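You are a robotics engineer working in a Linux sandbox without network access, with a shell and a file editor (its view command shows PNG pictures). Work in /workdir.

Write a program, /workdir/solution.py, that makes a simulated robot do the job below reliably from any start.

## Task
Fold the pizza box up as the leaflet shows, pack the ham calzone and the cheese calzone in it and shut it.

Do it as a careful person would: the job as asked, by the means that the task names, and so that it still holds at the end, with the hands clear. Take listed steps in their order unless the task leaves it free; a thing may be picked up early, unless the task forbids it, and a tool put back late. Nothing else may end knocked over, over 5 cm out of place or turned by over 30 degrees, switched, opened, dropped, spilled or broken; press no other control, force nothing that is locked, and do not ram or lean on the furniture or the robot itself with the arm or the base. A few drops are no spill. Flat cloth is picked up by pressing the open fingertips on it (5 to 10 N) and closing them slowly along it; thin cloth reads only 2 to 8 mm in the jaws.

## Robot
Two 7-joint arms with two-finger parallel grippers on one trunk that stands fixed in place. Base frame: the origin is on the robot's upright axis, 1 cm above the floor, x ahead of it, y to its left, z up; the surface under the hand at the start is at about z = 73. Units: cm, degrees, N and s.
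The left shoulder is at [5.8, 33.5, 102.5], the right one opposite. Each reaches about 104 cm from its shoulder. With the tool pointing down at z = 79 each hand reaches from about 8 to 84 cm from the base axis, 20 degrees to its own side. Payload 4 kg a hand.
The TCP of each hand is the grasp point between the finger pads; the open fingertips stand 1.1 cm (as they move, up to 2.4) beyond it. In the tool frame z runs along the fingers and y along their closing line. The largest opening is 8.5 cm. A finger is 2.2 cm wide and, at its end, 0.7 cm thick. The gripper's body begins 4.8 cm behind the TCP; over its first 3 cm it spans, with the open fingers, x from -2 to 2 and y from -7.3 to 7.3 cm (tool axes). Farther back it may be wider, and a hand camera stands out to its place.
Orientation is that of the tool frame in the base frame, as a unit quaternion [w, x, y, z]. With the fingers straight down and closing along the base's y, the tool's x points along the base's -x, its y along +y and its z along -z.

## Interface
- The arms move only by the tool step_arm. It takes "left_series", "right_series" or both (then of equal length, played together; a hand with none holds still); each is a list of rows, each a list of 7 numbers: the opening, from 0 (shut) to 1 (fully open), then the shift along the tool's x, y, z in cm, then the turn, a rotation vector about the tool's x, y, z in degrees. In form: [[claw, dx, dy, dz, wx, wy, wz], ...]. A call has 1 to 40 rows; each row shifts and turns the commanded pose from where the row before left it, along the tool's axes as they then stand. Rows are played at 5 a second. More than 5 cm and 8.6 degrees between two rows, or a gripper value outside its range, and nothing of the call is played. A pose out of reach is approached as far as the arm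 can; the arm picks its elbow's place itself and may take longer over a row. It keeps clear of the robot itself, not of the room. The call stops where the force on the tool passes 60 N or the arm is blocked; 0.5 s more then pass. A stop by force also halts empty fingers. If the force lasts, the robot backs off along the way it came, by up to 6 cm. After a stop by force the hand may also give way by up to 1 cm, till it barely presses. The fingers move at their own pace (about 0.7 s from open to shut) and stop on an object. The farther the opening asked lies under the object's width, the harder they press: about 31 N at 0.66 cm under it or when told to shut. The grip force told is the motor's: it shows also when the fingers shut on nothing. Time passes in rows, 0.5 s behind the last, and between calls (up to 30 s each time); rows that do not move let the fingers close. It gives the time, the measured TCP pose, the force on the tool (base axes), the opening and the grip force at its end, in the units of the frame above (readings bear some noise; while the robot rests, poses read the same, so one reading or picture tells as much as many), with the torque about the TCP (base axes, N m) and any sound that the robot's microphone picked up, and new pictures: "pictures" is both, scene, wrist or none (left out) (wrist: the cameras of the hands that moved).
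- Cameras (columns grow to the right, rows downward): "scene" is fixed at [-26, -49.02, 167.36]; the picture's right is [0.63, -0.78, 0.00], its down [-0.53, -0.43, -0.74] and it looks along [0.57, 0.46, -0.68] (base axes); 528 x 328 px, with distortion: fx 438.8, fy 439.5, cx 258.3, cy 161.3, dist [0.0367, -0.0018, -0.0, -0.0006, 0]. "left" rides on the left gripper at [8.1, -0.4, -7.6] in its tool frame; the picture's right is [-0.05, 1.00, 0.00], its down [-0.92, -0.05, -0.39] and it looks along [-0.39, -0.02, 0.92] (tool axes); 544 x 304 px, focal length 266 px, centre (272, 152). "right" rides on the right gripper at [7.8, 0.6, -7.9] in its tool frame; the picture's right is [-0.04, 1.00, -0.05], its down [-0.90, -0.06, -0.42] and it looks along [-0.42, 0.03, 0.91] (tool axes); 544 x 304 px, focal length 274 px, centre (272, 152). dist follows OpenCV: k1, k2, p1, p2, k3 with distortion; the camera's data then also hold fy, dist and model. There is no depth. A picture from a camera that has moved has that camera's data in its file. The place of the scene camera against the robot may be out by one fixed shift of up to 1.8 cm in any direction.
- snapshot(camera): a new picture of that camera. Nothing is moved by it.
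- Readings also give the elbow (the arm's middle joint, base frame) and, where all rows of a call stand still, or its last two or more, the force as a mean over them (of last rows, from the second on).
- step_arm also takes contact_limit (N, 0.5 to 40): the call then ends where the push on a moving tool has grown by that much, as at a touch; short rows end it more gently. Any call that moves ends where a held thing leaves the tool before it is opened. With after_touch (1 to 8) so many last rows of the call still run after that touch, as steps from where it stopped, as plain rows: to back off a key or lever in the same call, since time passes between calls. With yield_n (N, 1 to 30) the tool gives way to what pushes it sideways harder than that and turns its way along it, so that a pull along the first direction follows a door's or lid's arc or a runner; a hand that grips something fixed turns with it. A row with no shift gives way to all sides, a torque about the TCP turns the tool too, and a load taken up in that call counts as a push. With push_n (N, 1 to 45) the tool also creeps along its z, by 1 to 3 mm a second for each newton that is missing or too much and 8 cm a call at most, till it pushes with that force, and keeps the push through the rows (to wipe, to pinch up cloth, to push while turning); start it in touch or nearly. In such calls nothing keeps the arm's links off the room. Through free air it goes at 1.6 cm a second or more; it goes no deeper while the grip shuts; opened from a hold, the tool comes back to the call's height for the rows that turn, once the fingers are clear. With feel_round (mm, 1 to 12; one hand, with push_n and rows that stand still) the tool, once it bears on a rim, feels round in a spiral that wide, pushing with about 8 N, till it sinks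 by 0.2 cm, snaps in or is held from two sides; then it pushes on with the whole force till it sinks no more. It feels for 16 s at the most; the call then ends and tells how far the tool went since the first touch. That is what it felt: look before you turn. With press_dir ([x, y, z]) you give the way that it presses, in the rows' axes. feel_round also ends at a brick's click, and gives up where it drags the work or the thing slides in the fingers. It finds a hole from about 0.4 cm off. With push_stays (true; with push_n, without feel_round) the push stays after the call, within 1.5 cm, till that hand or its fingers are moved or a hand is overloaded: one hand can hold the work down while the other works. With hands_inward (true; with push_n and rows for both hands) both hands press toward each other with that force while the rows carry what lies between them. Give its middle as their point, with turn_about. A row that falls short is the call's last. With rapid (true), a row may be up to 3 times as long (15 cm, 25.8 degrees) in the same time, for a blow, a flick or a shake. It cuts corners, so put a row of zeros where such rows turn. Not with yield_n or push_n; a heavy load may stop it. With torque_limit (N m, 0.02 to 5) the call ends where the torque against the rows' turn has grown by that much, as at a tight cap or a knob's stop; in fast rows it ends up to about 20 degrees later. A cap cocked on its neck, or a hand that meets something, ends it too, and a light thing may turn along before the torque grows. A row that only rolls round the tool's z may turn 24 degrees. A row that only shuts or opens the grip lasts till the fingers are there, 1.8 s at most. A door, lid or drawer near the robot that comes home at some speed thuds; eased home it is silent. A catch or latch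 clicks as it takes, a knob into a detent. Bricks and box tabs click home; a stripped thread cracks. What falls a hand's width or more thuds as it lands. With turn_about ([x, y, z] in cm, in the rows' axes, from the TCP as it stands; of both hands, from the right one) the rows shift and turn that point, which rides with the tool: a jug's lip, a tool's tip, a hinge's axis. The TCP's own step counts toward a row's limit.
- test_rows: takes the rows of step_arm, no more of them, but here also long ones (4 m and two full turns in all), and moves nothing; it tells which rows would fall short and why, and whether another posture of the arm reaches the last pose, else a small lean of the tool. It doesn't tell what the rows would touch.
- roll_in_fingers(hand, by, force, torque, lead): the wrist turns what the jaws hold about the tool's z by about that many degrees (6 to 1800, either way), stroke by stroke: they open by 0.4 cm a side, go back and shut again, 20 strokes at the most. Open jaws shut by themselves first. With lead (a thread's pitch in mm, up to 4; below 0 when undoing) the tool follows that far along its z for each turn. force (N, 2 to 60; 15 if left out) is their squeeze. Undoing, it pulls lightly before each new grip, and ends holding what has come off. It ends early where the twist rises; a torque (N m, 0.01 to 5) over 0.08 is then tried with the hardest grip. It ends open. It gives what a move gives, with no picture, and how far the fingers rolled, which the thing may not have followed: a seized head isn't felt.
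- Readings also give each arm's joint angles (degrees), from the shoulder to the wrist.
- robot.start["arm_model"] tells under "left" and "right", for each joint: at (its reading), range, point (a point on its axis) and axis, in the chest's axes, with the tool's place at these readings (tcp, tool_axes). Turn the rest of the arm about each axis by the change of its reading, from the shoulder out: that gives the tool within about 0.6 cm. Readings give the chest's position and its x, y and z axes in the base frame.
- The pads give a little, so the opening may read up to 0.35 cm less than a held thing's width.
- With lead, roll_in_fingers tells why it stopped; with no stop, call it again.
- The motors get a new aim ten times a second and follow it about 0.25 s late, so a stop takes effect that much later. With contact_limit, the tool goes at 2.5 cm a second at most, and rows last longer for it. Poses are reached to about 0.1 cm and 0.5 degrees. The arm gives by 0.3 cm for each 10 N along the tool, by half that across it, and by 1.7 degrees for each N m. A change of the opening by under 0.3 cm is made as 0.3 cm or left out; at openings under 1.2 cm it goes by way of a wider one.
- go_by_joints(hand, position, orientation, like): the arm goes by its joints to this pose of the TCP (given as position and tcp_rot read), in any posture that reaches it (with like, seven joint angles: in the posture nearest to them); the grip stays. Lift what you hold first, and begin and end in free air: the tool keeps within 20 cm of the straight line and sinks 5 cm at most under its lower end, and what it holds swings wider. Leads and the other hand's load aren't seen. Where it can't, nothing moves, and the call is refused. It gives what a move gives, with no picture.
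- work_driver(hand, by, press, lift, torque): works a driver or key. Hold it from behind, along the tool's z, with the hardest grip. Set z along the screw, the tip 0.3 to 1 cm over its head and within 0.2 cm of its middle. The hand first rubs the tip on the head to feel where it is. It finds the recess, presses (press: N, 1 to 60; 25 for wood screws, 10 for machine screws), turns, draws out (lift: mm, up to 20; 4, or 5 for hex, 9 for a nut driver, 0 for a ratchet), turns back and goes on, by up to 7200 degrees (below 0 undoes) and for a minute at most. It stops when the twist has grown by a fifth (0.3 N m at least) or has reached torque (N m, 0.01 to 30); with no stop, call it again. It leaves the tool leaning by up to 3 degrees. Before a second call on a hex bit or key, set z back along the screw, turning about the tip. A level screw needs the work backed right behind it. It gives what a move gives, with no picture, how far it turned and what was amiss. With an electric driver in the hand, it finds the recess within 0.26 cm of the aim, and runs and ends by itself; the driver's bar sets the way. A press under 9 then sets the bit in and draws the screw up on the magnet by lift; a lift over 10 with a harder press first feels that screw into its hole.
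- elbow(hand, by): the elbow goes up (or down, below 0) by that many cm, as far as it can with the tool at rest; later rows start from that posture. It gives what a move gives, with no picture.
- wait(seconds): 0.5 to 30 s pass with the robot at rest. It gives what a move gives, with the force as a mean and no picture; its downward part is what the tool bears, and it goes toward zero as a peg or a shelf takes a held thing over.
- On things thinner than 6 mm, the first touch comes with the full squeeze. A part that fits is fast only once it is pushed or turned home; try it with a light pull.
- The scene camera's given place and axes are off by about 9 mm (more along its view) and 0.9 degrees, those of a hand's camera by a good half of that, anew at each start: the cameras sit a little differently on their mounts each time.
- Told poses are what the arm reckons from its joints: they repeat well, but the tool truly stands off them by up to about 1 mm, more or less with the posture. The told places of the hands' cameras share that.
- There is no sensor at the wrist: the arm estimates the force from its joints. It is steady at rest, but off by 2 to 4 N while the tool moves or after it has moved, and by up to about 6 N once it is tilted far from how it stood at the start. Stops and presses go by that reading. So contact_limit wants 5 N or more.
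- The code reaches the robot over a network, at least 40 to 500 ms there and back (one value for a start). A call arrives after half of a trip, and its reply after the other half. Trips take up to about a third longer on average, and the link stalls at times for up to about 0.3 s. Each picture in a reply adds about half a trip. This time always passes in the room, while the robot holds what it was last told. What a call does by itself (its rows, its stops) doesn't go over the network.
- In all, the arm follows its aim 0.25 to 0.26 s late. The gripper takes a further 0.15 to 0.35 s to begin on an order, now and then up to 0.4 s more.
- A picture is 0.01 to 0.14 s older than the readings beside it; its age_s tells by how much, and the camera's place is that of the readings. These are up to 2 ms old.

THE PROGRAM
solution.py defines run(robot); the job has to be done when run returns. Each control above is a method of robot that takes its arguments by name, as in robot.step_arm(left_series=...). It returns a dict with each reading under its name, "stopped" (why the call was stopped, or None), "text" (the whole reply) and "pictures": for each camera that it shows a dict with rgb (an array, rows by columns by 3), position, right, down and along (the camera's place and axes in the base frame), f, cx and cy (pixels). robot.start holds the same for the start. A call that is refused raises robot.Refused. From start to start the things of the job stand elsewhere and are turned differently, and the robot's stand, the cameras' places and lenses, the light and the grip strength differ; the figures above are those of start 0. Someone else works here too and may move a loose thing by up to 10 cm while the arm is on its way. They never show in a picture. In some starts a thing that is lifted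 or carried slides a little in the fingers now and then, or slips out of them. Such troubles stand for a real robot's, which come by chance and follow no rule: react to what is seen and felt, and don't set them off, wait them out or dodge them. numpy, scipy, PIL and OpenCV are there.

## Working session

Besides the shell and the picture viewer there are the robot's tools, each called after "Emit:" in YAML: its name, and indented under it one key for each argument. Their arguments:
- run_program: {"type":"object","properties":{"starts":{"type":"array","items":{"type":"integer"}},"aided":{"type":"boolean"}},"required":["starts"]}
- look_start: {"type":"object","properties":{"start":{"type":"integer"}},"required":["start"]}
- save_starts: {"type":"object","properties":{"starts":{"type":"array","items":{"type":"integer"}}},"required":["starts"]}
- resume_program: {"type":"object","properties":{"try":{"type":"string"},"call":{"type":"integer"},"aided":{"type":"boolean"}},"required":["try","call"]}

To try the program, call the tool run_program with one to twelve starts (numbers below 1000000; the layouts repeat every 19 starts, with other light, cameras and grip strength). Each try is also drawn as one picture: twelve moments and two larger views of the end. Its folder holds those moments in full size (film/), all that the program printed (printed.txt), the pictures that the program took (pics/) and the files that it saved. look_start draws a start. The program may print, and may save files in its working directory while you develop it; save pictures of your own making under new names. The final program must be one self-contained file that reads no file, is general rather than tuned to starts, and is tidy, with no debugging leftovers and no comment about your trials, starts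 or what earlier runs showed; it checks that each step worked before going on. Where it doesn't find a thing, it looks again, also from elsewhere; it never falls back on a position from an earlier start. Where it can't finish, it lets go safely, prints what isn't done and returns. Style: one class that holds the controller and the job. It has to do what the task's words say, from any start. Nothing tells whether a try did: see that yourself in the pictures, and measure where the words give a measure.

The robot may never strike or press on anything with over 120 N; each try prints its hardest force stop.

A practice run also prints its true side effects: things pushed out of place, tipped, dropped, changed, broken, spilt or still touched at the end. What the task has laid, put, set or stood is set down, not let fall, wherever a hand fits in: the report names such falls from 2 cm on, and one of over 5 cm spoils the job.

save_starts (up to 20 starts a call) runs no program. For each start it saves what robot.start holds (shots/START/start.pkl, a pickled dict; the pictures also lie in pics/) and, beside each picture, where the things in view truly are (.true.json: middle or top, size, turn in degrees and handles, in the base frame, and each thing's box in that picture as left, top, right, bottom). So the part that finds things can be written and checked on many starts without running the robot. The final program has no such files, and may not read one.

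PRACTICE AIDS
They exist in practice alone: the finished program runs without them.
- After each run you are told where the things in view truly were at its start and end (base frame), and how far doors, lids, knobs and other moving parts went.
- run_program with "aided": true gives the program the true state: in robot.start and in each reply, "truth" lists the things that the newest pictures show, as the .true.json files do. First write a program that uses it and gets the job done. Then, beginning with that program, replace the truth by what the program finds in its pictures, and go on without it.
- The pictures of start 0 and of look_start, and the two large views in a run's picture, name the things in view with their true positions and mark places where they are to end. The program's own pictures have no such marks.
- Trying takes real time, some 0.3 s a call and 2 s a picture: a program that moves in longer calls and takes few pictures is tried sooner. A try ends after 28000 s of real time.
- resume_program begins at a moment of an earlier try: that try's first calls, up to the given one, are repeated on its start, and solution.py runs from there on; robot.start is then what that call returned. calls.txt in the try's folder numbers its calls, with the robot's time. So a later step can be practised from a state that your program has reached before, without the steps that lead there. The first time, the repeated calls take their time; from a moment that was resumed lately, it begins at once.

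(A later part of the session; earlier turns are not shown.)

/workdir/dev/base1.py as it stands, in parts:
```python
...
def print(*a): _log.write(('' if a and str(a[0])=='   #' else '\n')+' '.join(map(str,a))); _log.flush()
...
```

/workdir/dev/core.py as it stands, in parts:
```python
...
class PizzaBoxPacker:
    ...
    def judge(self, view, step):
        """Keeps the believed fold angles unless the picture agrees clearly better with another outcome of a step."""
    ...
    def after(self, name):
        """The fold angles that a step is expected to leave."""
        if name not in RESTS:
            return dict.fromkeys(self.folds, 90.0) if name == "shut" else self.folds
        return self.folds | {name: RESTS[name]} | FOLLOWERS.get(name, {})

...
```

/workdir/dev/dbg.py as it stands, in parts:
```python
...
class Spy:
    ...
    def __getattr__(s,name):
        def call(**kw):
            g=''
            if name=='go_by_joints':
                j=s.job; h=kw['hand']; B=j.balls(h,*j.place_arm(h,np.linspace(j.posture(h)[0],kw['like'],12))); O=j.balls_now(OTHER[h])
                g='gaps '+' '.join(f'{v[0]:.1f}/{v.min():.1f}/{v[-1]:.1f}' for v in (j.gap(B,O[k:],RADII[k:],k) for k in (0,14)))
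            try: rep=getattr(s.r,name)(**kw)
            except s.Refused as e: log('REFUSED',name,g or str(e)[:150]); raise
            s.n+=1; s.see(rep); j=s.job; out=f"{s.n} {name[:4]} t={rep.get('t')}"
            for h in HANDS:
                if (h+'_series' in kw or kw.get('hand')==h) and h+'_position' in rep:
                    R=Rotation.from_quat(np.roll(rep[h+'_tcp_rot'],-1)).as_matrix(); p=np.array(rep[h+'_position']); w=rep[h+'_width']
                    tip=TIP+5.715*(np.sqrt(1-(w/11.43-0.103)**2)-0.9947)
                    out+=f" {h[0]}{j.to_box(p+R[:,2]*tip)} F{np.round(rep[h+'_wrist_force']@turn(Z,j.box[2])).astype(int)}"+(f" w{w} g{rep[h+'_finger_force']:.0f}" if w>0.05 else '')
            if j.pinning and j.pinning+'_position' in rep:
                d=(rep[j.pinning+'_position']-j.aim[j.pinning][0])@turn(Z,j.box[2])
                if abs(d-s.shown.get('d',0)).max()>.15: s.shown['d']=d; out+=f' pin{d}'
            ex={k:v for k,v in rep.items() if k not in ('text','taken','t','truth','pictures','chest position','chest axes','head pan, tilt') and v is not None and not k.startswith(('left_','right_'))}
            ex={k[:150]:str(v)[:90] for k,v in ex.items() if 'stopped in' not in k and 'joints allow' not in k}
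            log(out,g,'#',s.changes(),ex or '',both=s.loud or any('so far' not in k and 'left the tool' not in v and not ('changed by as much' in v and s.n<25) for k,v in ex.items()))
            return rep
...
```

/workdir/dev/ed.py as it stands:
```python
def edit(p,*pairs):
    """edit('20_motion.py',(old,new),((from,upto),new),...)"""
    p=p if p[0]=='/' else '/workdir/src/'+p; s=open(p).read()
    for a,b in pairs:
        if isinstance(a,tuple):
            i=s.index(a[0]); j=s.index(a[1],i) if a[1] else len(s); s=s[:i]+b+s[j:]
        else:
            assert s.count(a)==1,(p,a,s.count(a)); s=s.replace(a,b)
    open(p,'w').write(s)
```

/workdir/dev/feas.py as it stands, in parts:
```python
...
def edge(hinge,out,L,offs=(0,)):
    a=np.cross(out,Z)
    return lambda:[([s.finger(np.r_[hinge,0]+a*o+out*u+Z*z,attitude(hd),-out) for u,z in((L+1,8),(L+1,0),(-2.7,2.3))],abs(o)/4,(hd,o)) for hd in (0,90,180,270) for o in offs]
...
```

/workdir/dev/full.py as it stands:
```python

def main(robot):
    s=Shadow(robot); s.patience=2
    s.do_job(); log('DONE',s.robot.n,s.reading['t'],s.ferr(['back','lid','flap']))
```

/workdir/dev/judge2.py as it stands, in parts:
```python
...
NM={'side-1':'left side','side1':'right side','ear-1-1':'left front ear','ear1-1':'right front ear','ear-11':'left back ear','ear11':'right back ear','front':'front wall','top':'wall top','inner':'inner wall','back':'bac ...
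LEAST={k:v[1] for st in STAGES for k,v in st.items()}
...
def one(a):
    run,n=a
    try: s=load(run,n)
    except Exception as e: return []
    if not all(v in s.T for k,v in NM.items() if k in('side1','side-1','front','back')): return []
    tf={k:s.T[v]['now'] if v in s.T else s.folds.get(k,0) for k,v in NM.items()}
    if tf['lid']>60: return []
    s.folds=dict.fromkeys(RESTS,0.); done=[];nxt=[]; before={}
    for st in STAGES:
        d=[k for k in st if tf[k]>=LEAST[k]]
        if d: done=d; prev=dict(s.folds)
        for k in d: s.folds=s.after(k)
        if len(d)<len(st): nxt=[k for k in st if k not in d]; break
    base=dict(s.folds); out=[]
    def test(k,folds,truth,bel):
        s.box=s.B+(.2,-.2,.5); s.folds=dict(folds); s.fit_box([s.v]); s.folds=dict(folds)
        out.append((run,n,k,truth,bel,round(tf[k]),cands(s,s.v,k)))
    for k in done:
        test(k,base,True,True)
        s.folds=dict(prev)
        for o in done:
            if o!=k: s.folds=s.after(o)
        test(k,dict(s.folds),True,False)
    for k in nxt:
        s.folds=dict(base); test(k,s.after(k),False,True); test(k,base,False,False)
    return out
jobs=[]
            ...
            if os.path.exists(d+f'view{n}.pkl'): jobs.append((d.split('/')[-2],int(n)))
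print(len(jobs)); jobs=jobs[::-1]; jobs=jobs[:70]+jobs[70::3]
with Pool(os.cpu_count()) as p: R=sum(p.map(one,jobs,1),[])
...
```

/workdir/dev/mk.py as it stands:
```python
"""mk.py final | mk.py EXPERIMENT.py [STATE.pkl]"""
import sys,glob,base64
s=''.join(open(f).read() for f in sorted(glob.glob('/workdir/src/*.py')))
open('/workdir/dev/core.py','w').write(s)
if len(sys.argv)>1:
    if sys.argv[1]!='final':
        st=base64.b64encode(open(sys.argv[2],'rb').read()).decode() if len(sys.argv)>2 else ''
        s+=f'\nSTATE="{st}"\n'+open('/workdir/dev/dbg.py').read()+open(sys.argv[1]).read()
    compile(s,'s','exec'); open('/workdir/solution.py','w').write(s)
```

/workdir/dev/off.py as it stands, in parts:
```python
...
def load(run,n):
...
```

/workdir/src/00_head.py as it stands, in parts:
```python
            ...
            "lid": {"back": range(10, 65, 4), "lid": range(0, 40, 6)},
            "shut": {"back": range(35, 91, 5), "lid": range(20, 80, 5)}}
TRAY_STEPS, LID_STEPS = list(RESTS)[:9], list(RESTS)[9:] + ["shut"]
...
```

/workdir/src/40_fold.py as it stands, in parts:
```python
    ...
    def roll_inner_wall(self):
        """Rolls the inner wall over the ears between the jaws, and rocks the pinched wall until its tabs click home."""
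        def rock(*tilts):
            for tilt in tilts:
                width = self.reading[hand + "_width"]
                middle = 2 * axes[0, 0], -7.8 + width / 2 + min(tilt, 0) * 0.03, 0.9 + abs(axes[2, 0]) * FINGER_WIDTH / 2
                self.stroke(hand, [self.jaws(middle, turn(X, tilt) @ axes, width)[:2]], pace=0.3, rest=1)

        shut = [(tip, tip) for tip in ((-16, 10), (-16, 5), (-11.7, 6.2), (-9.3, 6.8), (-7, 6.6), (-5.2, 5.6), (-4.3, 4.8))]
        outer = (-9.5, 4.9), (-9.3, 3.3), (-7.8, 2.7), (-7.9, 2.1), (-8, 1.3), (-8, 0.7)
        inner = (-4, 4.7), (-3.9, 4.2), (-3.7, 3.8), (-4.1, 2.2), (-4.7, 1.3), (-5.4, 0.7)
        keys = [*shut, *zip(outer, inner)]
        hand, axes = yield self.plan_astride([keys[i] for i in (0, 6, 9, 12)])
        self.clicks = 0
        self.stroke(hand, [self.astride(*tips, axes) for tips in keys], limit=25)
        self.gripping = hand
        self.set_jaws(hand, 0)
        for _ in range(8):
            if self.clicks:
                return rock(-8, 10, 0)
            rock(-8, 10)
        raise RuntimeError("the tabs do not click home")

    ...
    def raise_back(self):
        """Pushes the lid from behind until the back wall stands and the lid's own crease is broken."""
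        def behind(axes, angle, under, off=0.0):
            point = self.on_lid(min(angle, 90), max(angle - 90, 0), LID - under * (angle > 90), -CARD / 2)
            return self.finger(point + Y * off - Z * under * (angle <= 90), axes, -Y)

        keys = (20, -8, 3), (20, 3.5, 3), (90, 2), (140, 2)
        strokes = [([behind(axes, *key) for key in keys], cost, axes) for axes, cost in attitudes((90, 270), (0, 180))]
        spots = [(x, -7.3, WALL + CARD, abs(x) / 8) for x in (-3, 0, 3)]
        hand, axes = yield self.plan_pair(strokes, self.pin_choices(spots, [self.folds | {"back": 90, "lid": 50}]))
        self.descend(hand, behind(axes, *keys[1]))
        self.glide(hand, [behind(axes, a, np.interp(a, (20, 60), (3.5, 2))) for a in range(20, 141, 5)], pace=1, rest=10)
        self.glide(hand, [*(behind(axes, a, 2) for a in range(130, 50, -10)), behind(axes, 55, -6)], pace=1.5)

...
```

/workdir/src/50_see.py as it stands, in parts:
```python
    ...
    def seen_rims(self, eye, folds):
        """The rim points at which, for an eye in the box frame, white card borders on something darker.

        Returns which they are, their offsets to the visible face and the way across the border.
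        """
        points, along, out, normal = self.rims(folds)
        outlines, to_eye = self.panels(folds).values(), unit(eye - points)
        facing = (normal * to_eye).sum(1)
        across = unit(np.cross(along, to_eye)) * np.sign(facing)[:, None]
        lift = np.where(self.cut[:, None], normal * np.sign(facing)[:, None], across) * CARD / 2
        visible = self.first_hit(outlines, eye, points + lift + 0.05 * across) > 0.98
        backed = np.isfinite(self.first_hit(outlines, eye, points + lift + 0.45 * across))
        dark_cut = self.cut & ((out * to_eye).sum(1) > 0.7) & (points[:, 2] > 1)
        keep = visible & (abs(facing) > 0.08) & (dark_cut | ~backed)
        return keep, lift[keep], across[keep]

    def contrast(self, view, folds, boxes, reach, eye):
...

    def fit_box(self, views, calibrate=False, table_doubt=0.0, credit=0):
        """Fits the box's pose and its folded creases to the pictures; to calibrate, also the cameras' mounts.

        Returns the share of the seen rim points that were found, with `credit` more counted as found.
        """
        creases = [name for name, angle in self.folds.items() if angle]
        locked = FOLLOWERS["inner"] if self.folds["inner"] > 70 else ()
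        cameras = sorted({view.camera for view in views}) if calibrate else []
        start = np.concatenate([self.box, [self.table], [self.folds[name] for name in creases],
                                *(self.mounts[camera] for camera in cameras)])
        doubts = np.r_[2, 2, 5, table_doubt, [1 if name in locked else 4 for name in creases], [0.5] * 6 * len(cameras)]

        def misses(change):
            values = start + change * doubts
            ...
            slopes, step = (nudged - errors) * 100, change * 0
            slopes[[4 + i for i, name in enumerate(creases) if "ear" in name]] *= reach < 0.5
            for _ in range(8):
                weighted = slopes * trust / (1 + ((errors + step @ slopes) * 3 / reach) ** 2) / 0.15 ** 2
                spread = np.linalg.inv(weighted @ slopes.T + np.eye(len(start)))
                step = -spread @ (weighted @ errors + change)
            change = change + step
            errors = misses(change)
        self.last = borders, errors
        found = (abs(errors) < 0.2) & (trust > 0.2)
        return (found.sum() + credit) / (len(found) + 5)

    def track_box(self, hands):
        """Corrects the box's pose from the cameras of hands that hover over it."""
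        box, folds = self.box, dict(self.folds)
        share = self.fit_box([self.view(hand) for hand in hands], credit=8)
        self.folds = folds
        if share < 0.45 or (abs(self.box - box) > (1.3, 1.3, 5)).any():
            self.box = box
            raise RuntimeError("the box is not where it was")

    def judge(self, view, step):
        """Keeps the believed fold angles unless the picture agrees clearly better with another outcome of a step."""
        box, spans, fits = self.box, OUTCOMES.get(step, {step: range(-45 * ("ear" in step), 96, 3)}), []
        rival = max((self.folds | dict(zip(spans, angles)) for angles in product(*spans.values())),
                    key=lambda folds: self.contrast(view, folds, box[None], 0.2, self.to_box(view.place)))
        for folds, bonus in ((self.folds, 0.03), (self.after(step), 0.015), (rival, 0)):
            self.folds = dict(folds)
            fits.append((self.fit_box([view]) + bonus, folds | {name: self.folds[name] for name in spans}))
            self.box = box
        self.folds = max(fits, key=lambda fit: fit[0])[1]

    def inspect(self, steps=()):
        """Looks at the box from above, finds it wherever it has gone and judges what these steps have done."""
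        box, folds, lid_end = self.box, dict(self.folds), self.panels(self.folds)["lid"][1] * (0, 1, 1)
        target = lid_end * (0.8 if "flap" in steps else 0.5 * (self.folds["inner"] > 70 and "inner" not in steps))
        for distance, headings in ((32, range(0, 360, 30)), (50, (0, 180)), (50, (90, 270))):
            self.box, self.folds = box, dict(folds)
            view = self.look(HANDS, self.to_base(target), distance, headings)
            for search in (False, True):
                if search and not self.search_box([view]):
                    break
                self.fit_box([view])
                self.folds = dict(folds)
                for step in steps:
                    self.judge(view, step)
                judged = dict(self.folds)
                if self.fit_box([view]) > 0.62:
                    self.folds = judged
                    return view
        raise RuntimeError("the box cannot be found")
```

Emit:
run_program:
  starts: [32]
  aided: true

```text
start 32: the program ran to its end; ended at 217 s after 96 calls; force stops 0; side effects: none; picture: runs/078_start32/film.png
truly, at the start (base frame, cm): pizza box middle [56.8, 14.8, 73.4], turned -101.0 degrees; ham calzone middle [70.0, -11.2, 75.5], turned 156.0 degrees; pizza box inside top [56.9, 14.8, 73.6], turned -101.0 degrees; cheese calzone middle [81.3, -9.4, 75.5], turned -67.0 degrees; pizza box left front ear middle [48.9, 26.4, 73.4], turned to -0.0 degrees (shut 90.0, open 0.0); pizza box front wall middle [47.1, 16.7, 73.4], turned to -0.0 degrees (shut 90.0, open 0.0); pizza box wall top middle [44.7, 17.2, 73.4], turned to -0.0 degrees (shut 90.0, open 0.0); pizza box inner wall middle [42.3, 17.7, 73.4], turned to -0.0 degrees (shut 90.0, open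 0.0); pizza box left side middle [58.7, 24.4, 73.4], turned to 0.0 degrees (shut 90.0, open 0.0); pizza box right side middle [54.8, 5.2, 73.4], turned to 0.0 degrees (shut 90.0, open 0.0); baking board middle [75.4, -11.7, 73.8], turned 98.0 degrees; pizza box right back ear middle [64.4, 3.3, 73.4], turned to 0.0 degrees (shut 90.0, open 0.0); pizza box right front ear middle [45.0, 7.2, 73.4], turned to -0.0 degrees (shut 90.0, open 0.0); pizza box left back ear middle [68.3, 22.5, 73.4], turned to 0.0 degrees (shut 90.0, open 0.0); pizza box back wall middle [66.4, 12.9, 73.4], turned to -0.0 degrees (shut 90.0, open 0.0); pizza box right lid wing middle [74.0, 2.3, 73.4], turned to 0.0 degrees (shut 90.0, open 0.0)
truly, at the end (base frame, cm): pizza box middle [56.8, 14.8, 73.4], turned -101.0 degrees; ham calzone middle [56.6, 11.8, 74.9], turned 169.0 degrees; pizza box inside top [56.9, 14.8, 73.6], turned -101.0 degrees; cheese calzone middle [58.1, 17.6, 74.9], turned -14.0 degrees; pizza box right side middle [54.8, 5.2, 73.4], turned to 0.0 degrees (shut 90.0, open 0.0); pizza box back wall middle [66.4, 12.9, 73.4], turned to 0.0 degrees (shut 90.0, open 0.0); pizza box right back ear middle [64.4, 3.3, 73.4], turned to 0.0 degrees (shut 90.0, open 0.0); pizza box front wall middle [47.1, 16.7, 73.5], turned to 0.0 degrees (shut 90.0, open 0.0); pizza box right front ear middle [45.0, 7.2, 73.5], turned to 0.0 degrees (shut 90.0, open 0.0); pizza box left side middle [58.7, 24.4, 73.4], turned to 0.0 degrees (shut 90.0, open 0.0); pizza box wall top middle [44.7, 17.2, 73.5], turned to -0.0 degrees (shut 90.0, open 0.0); pizza box inner wall middle [42.3, 17.7, 73.5], turned to -0.0 degrees (shut 90.0, open 0.0); pizza box left back ear middle [68.3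, 22.5, 73.4], turned to 0.0 degrees (shut 90.0, open 0.0); pizza box left front ear middle [48.9, 26.4, 73.5], turned to 0.0 degrees (shut 90.0, open 0.0); pizza box lid middle [75.5, 11.0, 73.4], turned to -0.0 degrees (shut 90.0, open 0.0); pizza box right lid wing middle [74.0, 2.3, 73.4], turned to 0.0 degrees (shut 90.0, open 0.0)
truly, parts that move: pizza box left front ear turns from 90 (shut) to 0 (open) degrees: -0 at the start, -0 to -0 on the way, 0 at the end; pizza box front wall turns from 90 (shut) to 0 (open) degrees: -0 at the start, -0 to -0 on the way, 0 at the end; pizza box wall top turns from 90 (shut) to 0 (open) degrees: -0 at the start, -0 to -0 on the way, -0 at the end; pizza box inner wall turns from 90 (shut) to 0 (open) degrees: -0 at the start, -0 to -0 on the way, -0 at the end; pizza box left side turns from 90 (shut) to 0 (open) degrees: 0 at the start, 0 to 0 on the way, 0 at the end; pizza box right side turns from 90 (shut) to 0 (open) degrees: 0 at the start, 0 to 0 on the way, 0 at the end; pizza box right back ear turns from 90 (shut) to 0 (open) degrees: 0 at the start, 0 to 0 on the way, 0 at the end; pizza box right front ear turns from 90 (shut) to 0 (open) degrees: -0 at the start, -0 to -0 on the way, 0 at the end
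```

```bash
cd /workdir && grep -v "changed by as much" runs/078_start32/log.txt | cut -c1-200; grep "che\[" runs/078_start32/all.txt | cut -c1-160; for i in $(seq 50); do [ -f /tmp/judge.pkl ] && break; sleep 10; done; cat /tmp/judge.out; ps aux | grep judge2 | head -4
```

```text
11 touch_blank  l c0.2 lean 0 
survey 16 box[  56.8   14.8 -101.6] err[ 0.   0.1 -0.1] table 73.27/73.35
  inspect 19 0.95 err[ 0.1  0.  -0.1] 
21 pack [ 69.9 -11.4  74.3] 156 2.9 r c3.4 l0 spin12 h5.6
 4.81/0.1F1 4.35/3.6F2 4.32/2.5F-1 m3.1 off[ 0.1  0.1 -1.1] dz0.7 tilt0
  inspect 51 0.95 err[-0.  -0.   0.1] 
  inspect 63 0.95 err[-0.   0.   0.2] 
65 pack [ 71.7 -12.   74.3] 291 -2.9 r c4.7 l9 spin58 h5.6
 4.81/0.0F-0 4.51/1.9F-0 4.48/2.1F-1 m1.4 off[ 0.4 -0.  -1.1] dz0.7 tilt0
  inspect 96 0.94 err[ 0.1 -0.  -0. ] 
1 step t=5.7 l[ -9.5 -10.5  31.2] F[0 0 0]  # piz[  56.8   14.8   73.4 -101.     0. ] ham[ 70.  -11.2  75.5 156.    0. ] che[ 81.3  -9.4  75.5 -67.    0. ] 
60 step t=145.8 r[21.  22.5  1.9] F[-1  1 -1]  # che[ 71.6 -11.9  75.5 -69.    0. ] 
79 step t=187.5 r[23.7 19.9  2. ] F[ 0 -1 -1] w4.48 g2  # che[ 71.5 -12.   76.3 -68.    0. ] 
88 step t=204.8 r[-2.9  1.1  5.9] F[0 1 0] w4.48 g2  # che[ 58.1  17.6  80.2 -14.    0. ] 
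89 step t=205.7 r[-2.9  1.1  4.7] F[-1  1  0] w4.48 g1  # che[ 58.1  17.6  79.  -14.    0. ] 
90 step t=209.1 r[-2.9  1.1  0.7] F[-1  1  0] w4.48 g2  # che[ 58.1  17.6  75.  -14.    0. ] 
378
814
agent    12578  0.0  0.0   4320  2648 ?        S    05:20   0:00 grep judge2
```

```bash
cd /workdir/dev && cat > /tmp/j2.py <<'E'
import pickle,numpy as np,collections
R=pickle.load(open('/tmp/judge.pkl','rb'))
def ev(score,bon,show=False):
    bad=collections.Counter()
    for run,n,k,truth,bel,ang,fits in R:
        i=np.argmax([score(f,t)+b for (f,t,_,_),b in zip(fits,bon)])
        if fits[i][2]!=truth:
            bad[k[:3]+('T' if truth else 'F')+('t' if bel else 'f')]+=1
            if show: print(run,n,k,truth,bel,ang,[(int(a),b,d) for a,b,c,d in fits])
    return sum(bad.values()),dict(sorted(bad.items()))
print(collections.Counter(k[:3]+('T' if t else 'F') for _,_,k,t,b,_,_ in R if b))
print('old',ev(lambda f,t:f/(t+5),(.03,.015,0)))
for m in (0,.25,.5,1):
  for b in (3,6,9): print(m,b,ev(lambda f,t:f-m*(t-f),(b,b/2,0)))
ev(lambda f,t:f-.5*(t-f),(6,3,0),True)
E
./py /tmp/j2.py | cut -c1-200 | head -70
```

```text
Counter({'earT': 128, 'sidF': 116, 'earF': 40, 'sidT': 38, 'froF': 32, 'winF': 22, 'innT': 11, 'flaF': 11, 'bacT': 3, 'lidF': 3, 'topT': 1, 'innF': 1, 'lidT': 1})
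old (175, {'earFf': 12, 'earFt': 17, 'earTf': 51, 'earTt': 5, 'flaFt': 11, 'froFf': 3, 'froFt': 9, 'innTf': 6, 'innTt': 2, 'sidFf': 21, 'sidFt': 23, 'sidTf': 4, 'winFt': 11})
0 3 (150, {'earFf': 1, 'earFt': 22, 'earTf': 35, 'earTt': 1, 'flaFt': 11, 'froFf': 2, 'froFt': 9, 'innTf': 4, 'innTt': 2, 'lidFt': 1, 'sidFf': 25, 'sidFt': 24, 'sidTf': 2, 'winFf': 1, 'winFt': 10})
0 6 (185, {'earFf': 1, 'earFt': 27, 'earTf': 62, 'flaFt': 11, 'froFf': 2, 'froFt': 10, 'innTf': 4, 'innTt': 2, 'lidFt': 1, 'sidFf': 24, 'sidFt': 28, 'sidTf': 2, 'winFt': 11})
0 9 (202, {'earFf': 1, 'earFt': 27, 'earTf': 79, 'flaFt': 11, 'froFt': 11, 'innTf': 4, 'innTt': 2, 'lidFt': 1, 'sidFf': 24, 'sidFt': 28, 'sidTf': 2, 'winFt': 12})
0.25 3 (136, {'earFf': 4, 'earFt': 19, 'earTf': 27, 'earTt': 3, 'flaFt': 10, 'froFf': 3, 'froFt': 8, 'innTf': 3, 'innTt': 2, 'sidFf': 22, 'sidFt': 23, 'sidTf': 2, 'winFf': 1, 'winFt': 9})
0.25 6 (154, {'earFf': 2, 'earFt': 24, 'earTf': 36, 'earTt': 1, 'flaFt': 11, 'froFf': 3, 'froFt': 10, 'innTf': 3, 'innTt': 2, 'sidFf': 24, 'sidFt': 25, 'sidTf': 2, 'winFt': 11})
0.25 9 (176, {'earFf': 1, 'earFt': 27, 'earTf': 56, 'flaFt': 11, 'froFf': 2, 'froFt': 11, 'innTf': 3, 'innTt': 2, 'sidFf': 23, 'sidFt': 27, 'sidTf': 2, 'winFt': 11})
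0.5 3 (135, {'earFf': 9, 'earFt': 13, 'earTf': 26, 'earTt': 5, 'flaFt': 10, 'froFf': 3, 'froFt': 9, 'innTf': 3, 'innTt': 2, 'sidFf': 21, 'sidFt': 23, 'sidTf': 2, 'winFt': 9})
0.5 6 (149, {'earFf': 6, 'earFt': 21, 'earTf': 34, 'earTt': 2, 'flaFt': 11, 'froFf': 3, 'froFt': 9, 'innTf': 3, 'innTt': 2, 'sidFf': 21, 'sidFt': 24, 'sidTf': 2, 'winFt': 11})
0.5 9 (163, {'earFf': 5, 'earFt': 24, 'earTf': 46, 'flaFt': 11, 'froFf': 3, 'froFt': 10, 'innTf': 3, 'innTt': 2, 'sidFf': 21, 'sidFt': 25, 'sidTf': 2, 'winFt': 11})
1 3 (135, {'earFf': 12, 'earFt': 7, 'earTf': 27, 'earTt': 7, 'flaFf': 1, 'flaFt': 10, 'froFf': 3, 'froFt': 9, 'innTf': 2, 'innTt': 2, 'sidFf': 21, 'sidFt': 23, 'sidTf': 2, 'winFt': 9})
1 6 (147, {'earFf': 11, 'earFt': 14, 'earTf': 34, 'earTt': 5, 'flaFt': 11, 'froFf': 3, 'froFt': 9, 'innTf': 3, 'innTt': 2, 'sidFf': 21, 'sidFt': 23, 'sidTf': 2, 'winFt': 9})
1 9 (158, {'earFf': 11, 'earFt': 20, 'earTf': 41, 'earTt': 2, 'flaFt': 11, 'froFf': 3, 'froFt': 9, 'innTf': 3, 'innTt': 1, 'sidFf': 21, 'sidFt': 23, 'sidTf': 2, 'winFt': 11})
072_start52 139 side-1 False True 78 [(102, 179, 79), (102, 179, 79), (102, 182, 78)]
072_start52 139 side-1 False False 78 [(63, 149, 0), (82, 165, 80), (75, 165, 79)]
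072_start52 83 ear-1-1 False True -40 [(169, 183, 85), (169, 183, 85), (169, 175, -45)]
072_start52 83 ear1-1 False True -37 [(167, 181, 85), (167, 181, 85), (169, 175, -45)]
072_start52 83 ear-11 False True -41 [(169, 181, 85), (169, 181, 85), (169, 175, -39)]
072_start44 228 flap False True 0 [(194, 238, 53), (194, 238, 53), (197, 238, 0)]
072_start44 139 ear1-1 True False 90 [(137, 155, -43), (134, 153, 85), (136, 148, -45)]
072_start44 139 ear11 True False 88 [(135, 150, -43), (135, 153, 87), (138, 153, 87)]
072_start44 124 ear1-1 True False 90 [(139, 149, -43), (137, 152, 85), (139, 148, -45)]
072_start44 109 ear1-1 True True 86 [(128, 150, 86), (128, 150, 86), (132, 144, -45)]
072_start44 109 ear1-1 True False 86 [(126, 144, -43), (128, 150, 86), (126, 144, -45)]
072_start44 56 ear-1-1 False True -42 [(133, 143, 86), (133, 143, 86), (134, 136, -45)]
072_start44 56 ear-11 False True -41 [(135, 143, 85), (135, 143, 85), (135, 136, -39)]
072_start44 56 ear11 False True -41 [(134, 140, 85), (134, 140, 85), (134, 136, -45)]
072_start27 224 wing1 False True 0 [(147, 212, 88), (147, 212, 88), (150, 210, 0)]
072_start27 224 flap False True 0 [(150, 210, 54), (150, 210, 54), (149, 210, 0)]
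072_start27 137 ear-1-1 True False 84 [(141, 166, -43), (139, 171, 85), (141, 166, -45)]
072_start27 137 ear1-1 True False 85 [(138, 172, -43), (138, 171, 85), (135, 169, 57)]
072_start27 137 ear-11 True False 88 [(139, 168, -43), (136, 171, 86), (137, 169, -45)]
070_start51 208 ear-1-1 True False 87 [(74, 96, -43), (76, 100, 85), (74, 96, -45)]
070_start51 208 ear1-1 True False 82 [(78, 108, -43), (74, 106, 85), (78, 108, -45)]
070_start51 208 ear-11 True False 85 [(75, 100, -43), (77, 100, 85), (76, 100, 84)]
070_start51 165 ear-1-1 True False 88 [(166, 208, -43), (165, 213, 85), (166, 208, -45)]
070_start51 165 ear-11 True False 85 [(166, 210, -43), (167, 213, 85), (159, 203, 13)]
070_start51 165 front False True 0 [(164, 203, 63), (164, 203, 63), (166, 202, 64)]
070_start51 66 ear1-1 False True -41 [(146, 182, 85), (146, 182, 85), (145, 177, -45)]
070_start51 66 ear-11 False True -40 [(154, 165, 85), (154, 165, 85), (154, 159, -45)]
070_start51 66 ear-11 False False -40 [(146, 177, -43), (154, 165, 85), (147, 177, -18)]
070_start44 136 ear1-1 True False 85 [(108, 141, -43), (109, 144, 86), (111, 144, 86)]
070_start44 136 front False True 1 [(111, 138, 63), (111, 138, 63), (119, 138, 64)]
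070_start44 136 front False False 1 [(111, 144, 0), (115, 138, 63), (119, 138, 64)]
070_start42 268 inner True True 87 [(57, 114, 90), (57, 114, 90), (114, 147, 36)]
070_start42 268 inner True False 87 [(74, 110, 0), (60, 122, 90), (114, 147, 36)]
070_start42 268 wing-1 False True 0 [(63, 123, 88), (63, 123, 88), (61, 122, 42)]
070_start42 268 wing1 False True 0 [(57, 114, 88), (57, 114, 88), (57, 114, 0)]
070_start42 268 flap False True 0 [(57, 114, 57), (57, 114, 57), (57, 114, 0)]
070_start42 187 ear-1-1 True False 82 [(83, 112, -43), (83, 112, 85), (83, 112, -33)]
070_start42 187 ear1-1 True False 82 [(81, 107, -43), (84, 112, 85), (81, 107, 40)]
070_start42 187 ear11 True False 85 [(69, 109, -43), (71, 109, 85), (69, 109, -45)]
070_start42 187 front False True 0 [(76, 110, 42), (76, 110, 42), (82, 109, 72)]
070_start42 137 ear-1-1 True False 82 [(145, 152, -43), (140, 156, 85), (143, 156, 83)]
070_start42 137 ear1-1 True False 82 [(141, 152, -43), (142, 156, 84), (145, 156, 82)]
070_start42 137 ear11 True False 85 [(142, 156, -43), (141, 156, 86), (144, 156, 86)]
070_start41 154 ear1-1 True False 85 [(95, 123, -43), (94, 127, 85), (95, 123, -45)]
070_start41 65 ear-1-1 False True -35 [(169, 187, 85), (169, 187, 85), (171, 183, -45)]
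070_start41 65 ear1-1 False True -35 [(171, 189, 85), (171, 189, 85), (171, 183, -39)]
070_start38 178 ear-1-1 True False 86 [(118, 144, -43), (121, 147, 85), (118, 144, -45)]
070_start38 178 ear11 True False 87 [(120, 145, -43), (121, 147, 87), (120, 146, 87)]
070_start38 178 front False True 4 [(113, 146, 49), (113, 146, 49), (121, 147, 66)]
070_start38 118 ear1-1 True False 84 [(98, 110, -43), (97, 109, 84), (97, 106, 6)]
070_start38 118 front False True 0 [(94, 111, 43), (94, 111, 43), (101, 115, 36)]
070_start37 192 ear-1-1 True False 82 [(93, 126, -43), (95, 130, 83), (96, 129, 82)]
070_start37 192 front False True 2 [(100, 122, 77), (100, 122, 77), (102, 123, 79)]
070_start37 192 front False False 2 [(94, 129, 0), (93, 128, 42), (101, 123, 79)]
070_start37 138 ear-1-1 True False 82 [(162, 185, -43), (163, 183, 84), (161, 179, -45)]
070_start36 184 ear-11 True False 87 [(78, 96, -43), (78, 96, 85), (78, 96, -36)]
```

```bash
cd /workdir/dev && cat > /tmp/e5.py <<'E'
from ed import edit
edit('50_see.py',
('''        """The rim points at which, for an eye in the box frame, white card borders on something darker.
''','''        """The rim points at which, for an eye in the box frame, white card borders on the table or on a dark cut edge.
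'''),
('''        return keep, lift[keep], across[keep]
''','''        return keep, *(np.where(backed[:, None], -way, way)[keep] for way in (lift, across))
'''))
edit('/workdir/dev/judge2.py',
('''    def test(k,folds,truth,bel):
''','''    def test(k,folds,truth,bel):
        if abs(tf[k]-LEAST[k])<8 or NM[k] not in s.T or not truth and k[:4] in('wing','flap'): return
'''),
("    if tf['lid']>60: return []","    if tf['lid']>60 or tf['front']<28 and abs(tf['top'])+abs(tf['inner'])>10 or 60<min(tf['side1'],tf['side-1'])<79: return []"),
('jobs=jobs[:70]+jobs[70::3]','jobs=jobs[:70]+jobs[70::8]'))
E
./py /tmp/e5.py; python3 mk.py; rm /tmp/judge.pkl; time OMP_NUM_THREADS=1 OPENBLAS_NUM_THREADS=1 timeout 570 ./py judge2.py; sed -i 's/for m in (0,.25,.5,1)/for m in (0.25,.5,1)/; s/for b in (3,6,9)/for b in (3,6)/; s/(6,3,0),True/(4,2,0),True/' /tmp/j2.py;  ./py /tmp/j2.py | cut -c1-200 | head -40
```

```text
395
388
Counter({'sidF': 103, 'earT': 40, 'earF': 18, 'froF': 10, 'sidT': 10, 'innT': 7, 'lidT': 2, 'bacT': 1, 'lidF': 1, 'froT': 1, 'topF': 1})
old (22, {'earFf': 1, 'earFt': 5, 'earTf': 8, 'innTf': 3, 'innTt': 3, 'topFf': 1, 'topFt': 1})
0.25 3 (15, {'earFt': 6, 'innTf': 3, 'innTt': 3, 'sidFt': 1, 'topFf': 1, 'topFt': 1})
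0.25 6 (22, {'earFt': 13, 'innTf': 3, 'innTt': 3, 'sidFt': 1, 'topFf': 1, 'topFt': 1})
0.5 3 (14, {'earFf': 1, 'earFt': 4, 'innTf': 3, 'innTt': 3, 'sidFt': 1, 'topFf': 1, 'topFt': 1})
0.5 6 (17, {'earFt': 8, 'innTf': 3, 'innTt': 3, 'sidFt': 1, 'topFf': 1, 'topFt': 1})
1 3 (13, {'earFf': 1, 'earFt': 4, 'innTf': 3, 'innTt': 3, 'topFf': 1, 'topFt': 1})
1 6 (16, {'earFf': 1, 'earFt': 5, 'earTf': 1, 'innTf': 3, 'innTt': 3, 'sidFt': 1, 'topFf': 1, 'topFt': 1})
077_start29 225 side-1 False True 0 [(149, 166, 94), (149, 166, 94), (147, 158, 42)]
072_start52 83 ear-1-1 False True -40 [(169, 183, 85), (169, 183, 85), (169, 175, -45)]
072_start52 83 ear-11 False True -41 [(169, 181, 85), (169, 181, 85), (169, 175, -39)]
072_start44 228 inner True True 100 [(198, 238, 90), (198, 238, 90), (219, 233, 35)]
072_start44 228 inner True False 100 [(155, 188, 0), (198, 238, 90), (234, 248, 32)]
072_start27 224 inner True True 102 [(154, 210, 90), (154, 210, 90), (169, 192, 36)]
072_start27 224 inner True False 102 [(97, 167, 0), (155, 210, 90), (182, 204, 35)]
070_start35 184 top False True 1 [(89, 136, 38), (89, 136, 38), (105, 135, 55)]
070_start35 184 top False False 1 [(90, 138, 0), (88, 136, 38), (105, 135, 55)]
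070_start27 81 ear-1-1 False True -42 [(138, 156, 85), (138, 156, 85), (137, 151, 17)]
058_start33 91 ear11 False False -7 [(138, 200, -43), (135, 185, 85), (138, 201, -45)]
058_start28 206 inner True True 82 [(57, 144, 90), (57, 144, 90), (105, 170, 35)]
058_start28 206 inner True False 82 [(85, 122, 0), (80, 146, 90), (123, 156, 35)]
051_start12 77 ear-1-1 False True -12 [(106, 149, 85), (106, 149, 85), (111, 156, -40)]
051_start12 77 ear1-1 False True -12 [(106, 143, 85), (106, 143, 85), (108, 145, -42)]
051_start12 77 ear-11 False True -12 [(108, 146, 85), (108, 146, 85), (107, 142, 3)]
real	8m38.534s
user	16m1.333s
sys	0m0.789s
```

```bash
cd /workdir/dev && cat > /tmp/e6.py <<'E'
from ed import edit
edit('50_see.py',
(('''    def fit_box(self, views, calibrate''','''        creases = [name'''),'''    def match_box(self, views, calibrate=False, table_doubt=0.0):
        """Fits the box's pose and its folded creases to the pictures; to calibrate, also the cameras' mounts.

        Returns for each rim point that should be seen whether it was found.
        """
'''),
(('''        self.last = borders, errors''','''    def track_box'''),'''        return (abs(errors) < 0.2) & (trust > 0.2)

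    def fit_box(self, views, credit=0, **options):
        """Fits the box and returns the share of its rim points that were found, with `credit` more counted."""
        found = self.match_box(views, **options)
        return (found.sum() + credit) / (len(found) + 5)

'''),
('((self.folds, 0.03), (self.after(step), 0.015), (rival, 0))','((self.folds, 2), (self.after(step), 1), (rival, 0))'),
('''            fits.append((self.fit_box([view]) + bonus, folds''','''            score = (self.match_box([view]) - 1 / 3).sum() + bonus
            fits.append((score, folds'''),
('''        target = lid_end * (0.8 if "flap" in steps else 0.5 * (self.folds["inner"] > 70 and "inner" not in steps))
        for distance, headings in ((32,''','''        locked = self.folds["inner"] > 70
        steps = [step for step in steps if not (locked and step in TRAY_STEPS)]
        target = lid_end * (0.8 if "flap" in steps else 0.5 * locked)
        for distance, headings in ((34,'''))
edit('00_head.py',('"lid": range(20, 80, 5)}}','"lid": range(20, 80, 5), "flap": (58,)}}'))
edit('40_fold.py',('''            if self.clicks:
''','''            if self.clicks:
                self.folds = self.after("inner")
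'''))
E
./py /tmp/e6.py; cd ..; python3 dev/mk.py dev/full.py; awk '$1>=299 && $1<=310' runs/072_start27/all.txt | cut -c1-170
```

```text
299 snap t=None  #  
299 raise_back  l c5.2 lean 14 38
300 go_b t=879.3 r[-2.8 -6.3 13.4] F[-1  0  2] gaps 12.4/9.8/18.3 15.1/15.1/34.4 #  
301 snap t=None  #  
302 step t=883.9 r[-2.9 -6.3  6.2] F[ 0 -1  2]  #  
303 step t=886.1 r[-3.  -6.2  5.1] F[-5  0 32]  # WT=95 IW=85 piz[56.7 13.1 74.8 59.   0. ] 
304 step t=887.5 r[-3.7 -6.2  2. ] F[-4  4 23]  # BW=24 piz[58.1 11.4 74.9 68.   0. ] 
305 step t=888.9 r[-3.6 -6.2  1.9] F[-2 -1 36]  #  
306 go_b t=893.0 l[-0.8 29.2 14.6] F[ 3  0 -2] gaps 23.0/21.5/30.0 39.3/35.6/37.8 #  
307 snap t=None  #  
308 snap t=None  #  
309 step t=896.4 r[-3.5 -6.3  2.9] F[0 1 3]  #  
310 step t=897.7 r[-3.5 -6.3  8. ] F[1 0 3]  #  
```

```bash
cd /workdir && sed -i 's/spots = \[(x, -7.3, WALL + CARD/spots = [(x, -7.45, WALL + CARD/' src/40_fold.py && sed -i 's/s.patience=2/s.patience=3/' dev/full.py && python3 - <<'E'
import sys; sys.path.insert(0,'dev')
from ed import edit
edit('/workdir/dev/dbg.py',("and not ('changed by as much' in v and s.n<25)","and not ('changed by as much' in v and kw.get('contact_limit',9)<7)"))
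E
python3 dev/mk.py dev/full.py
```

```text
(no output)
```

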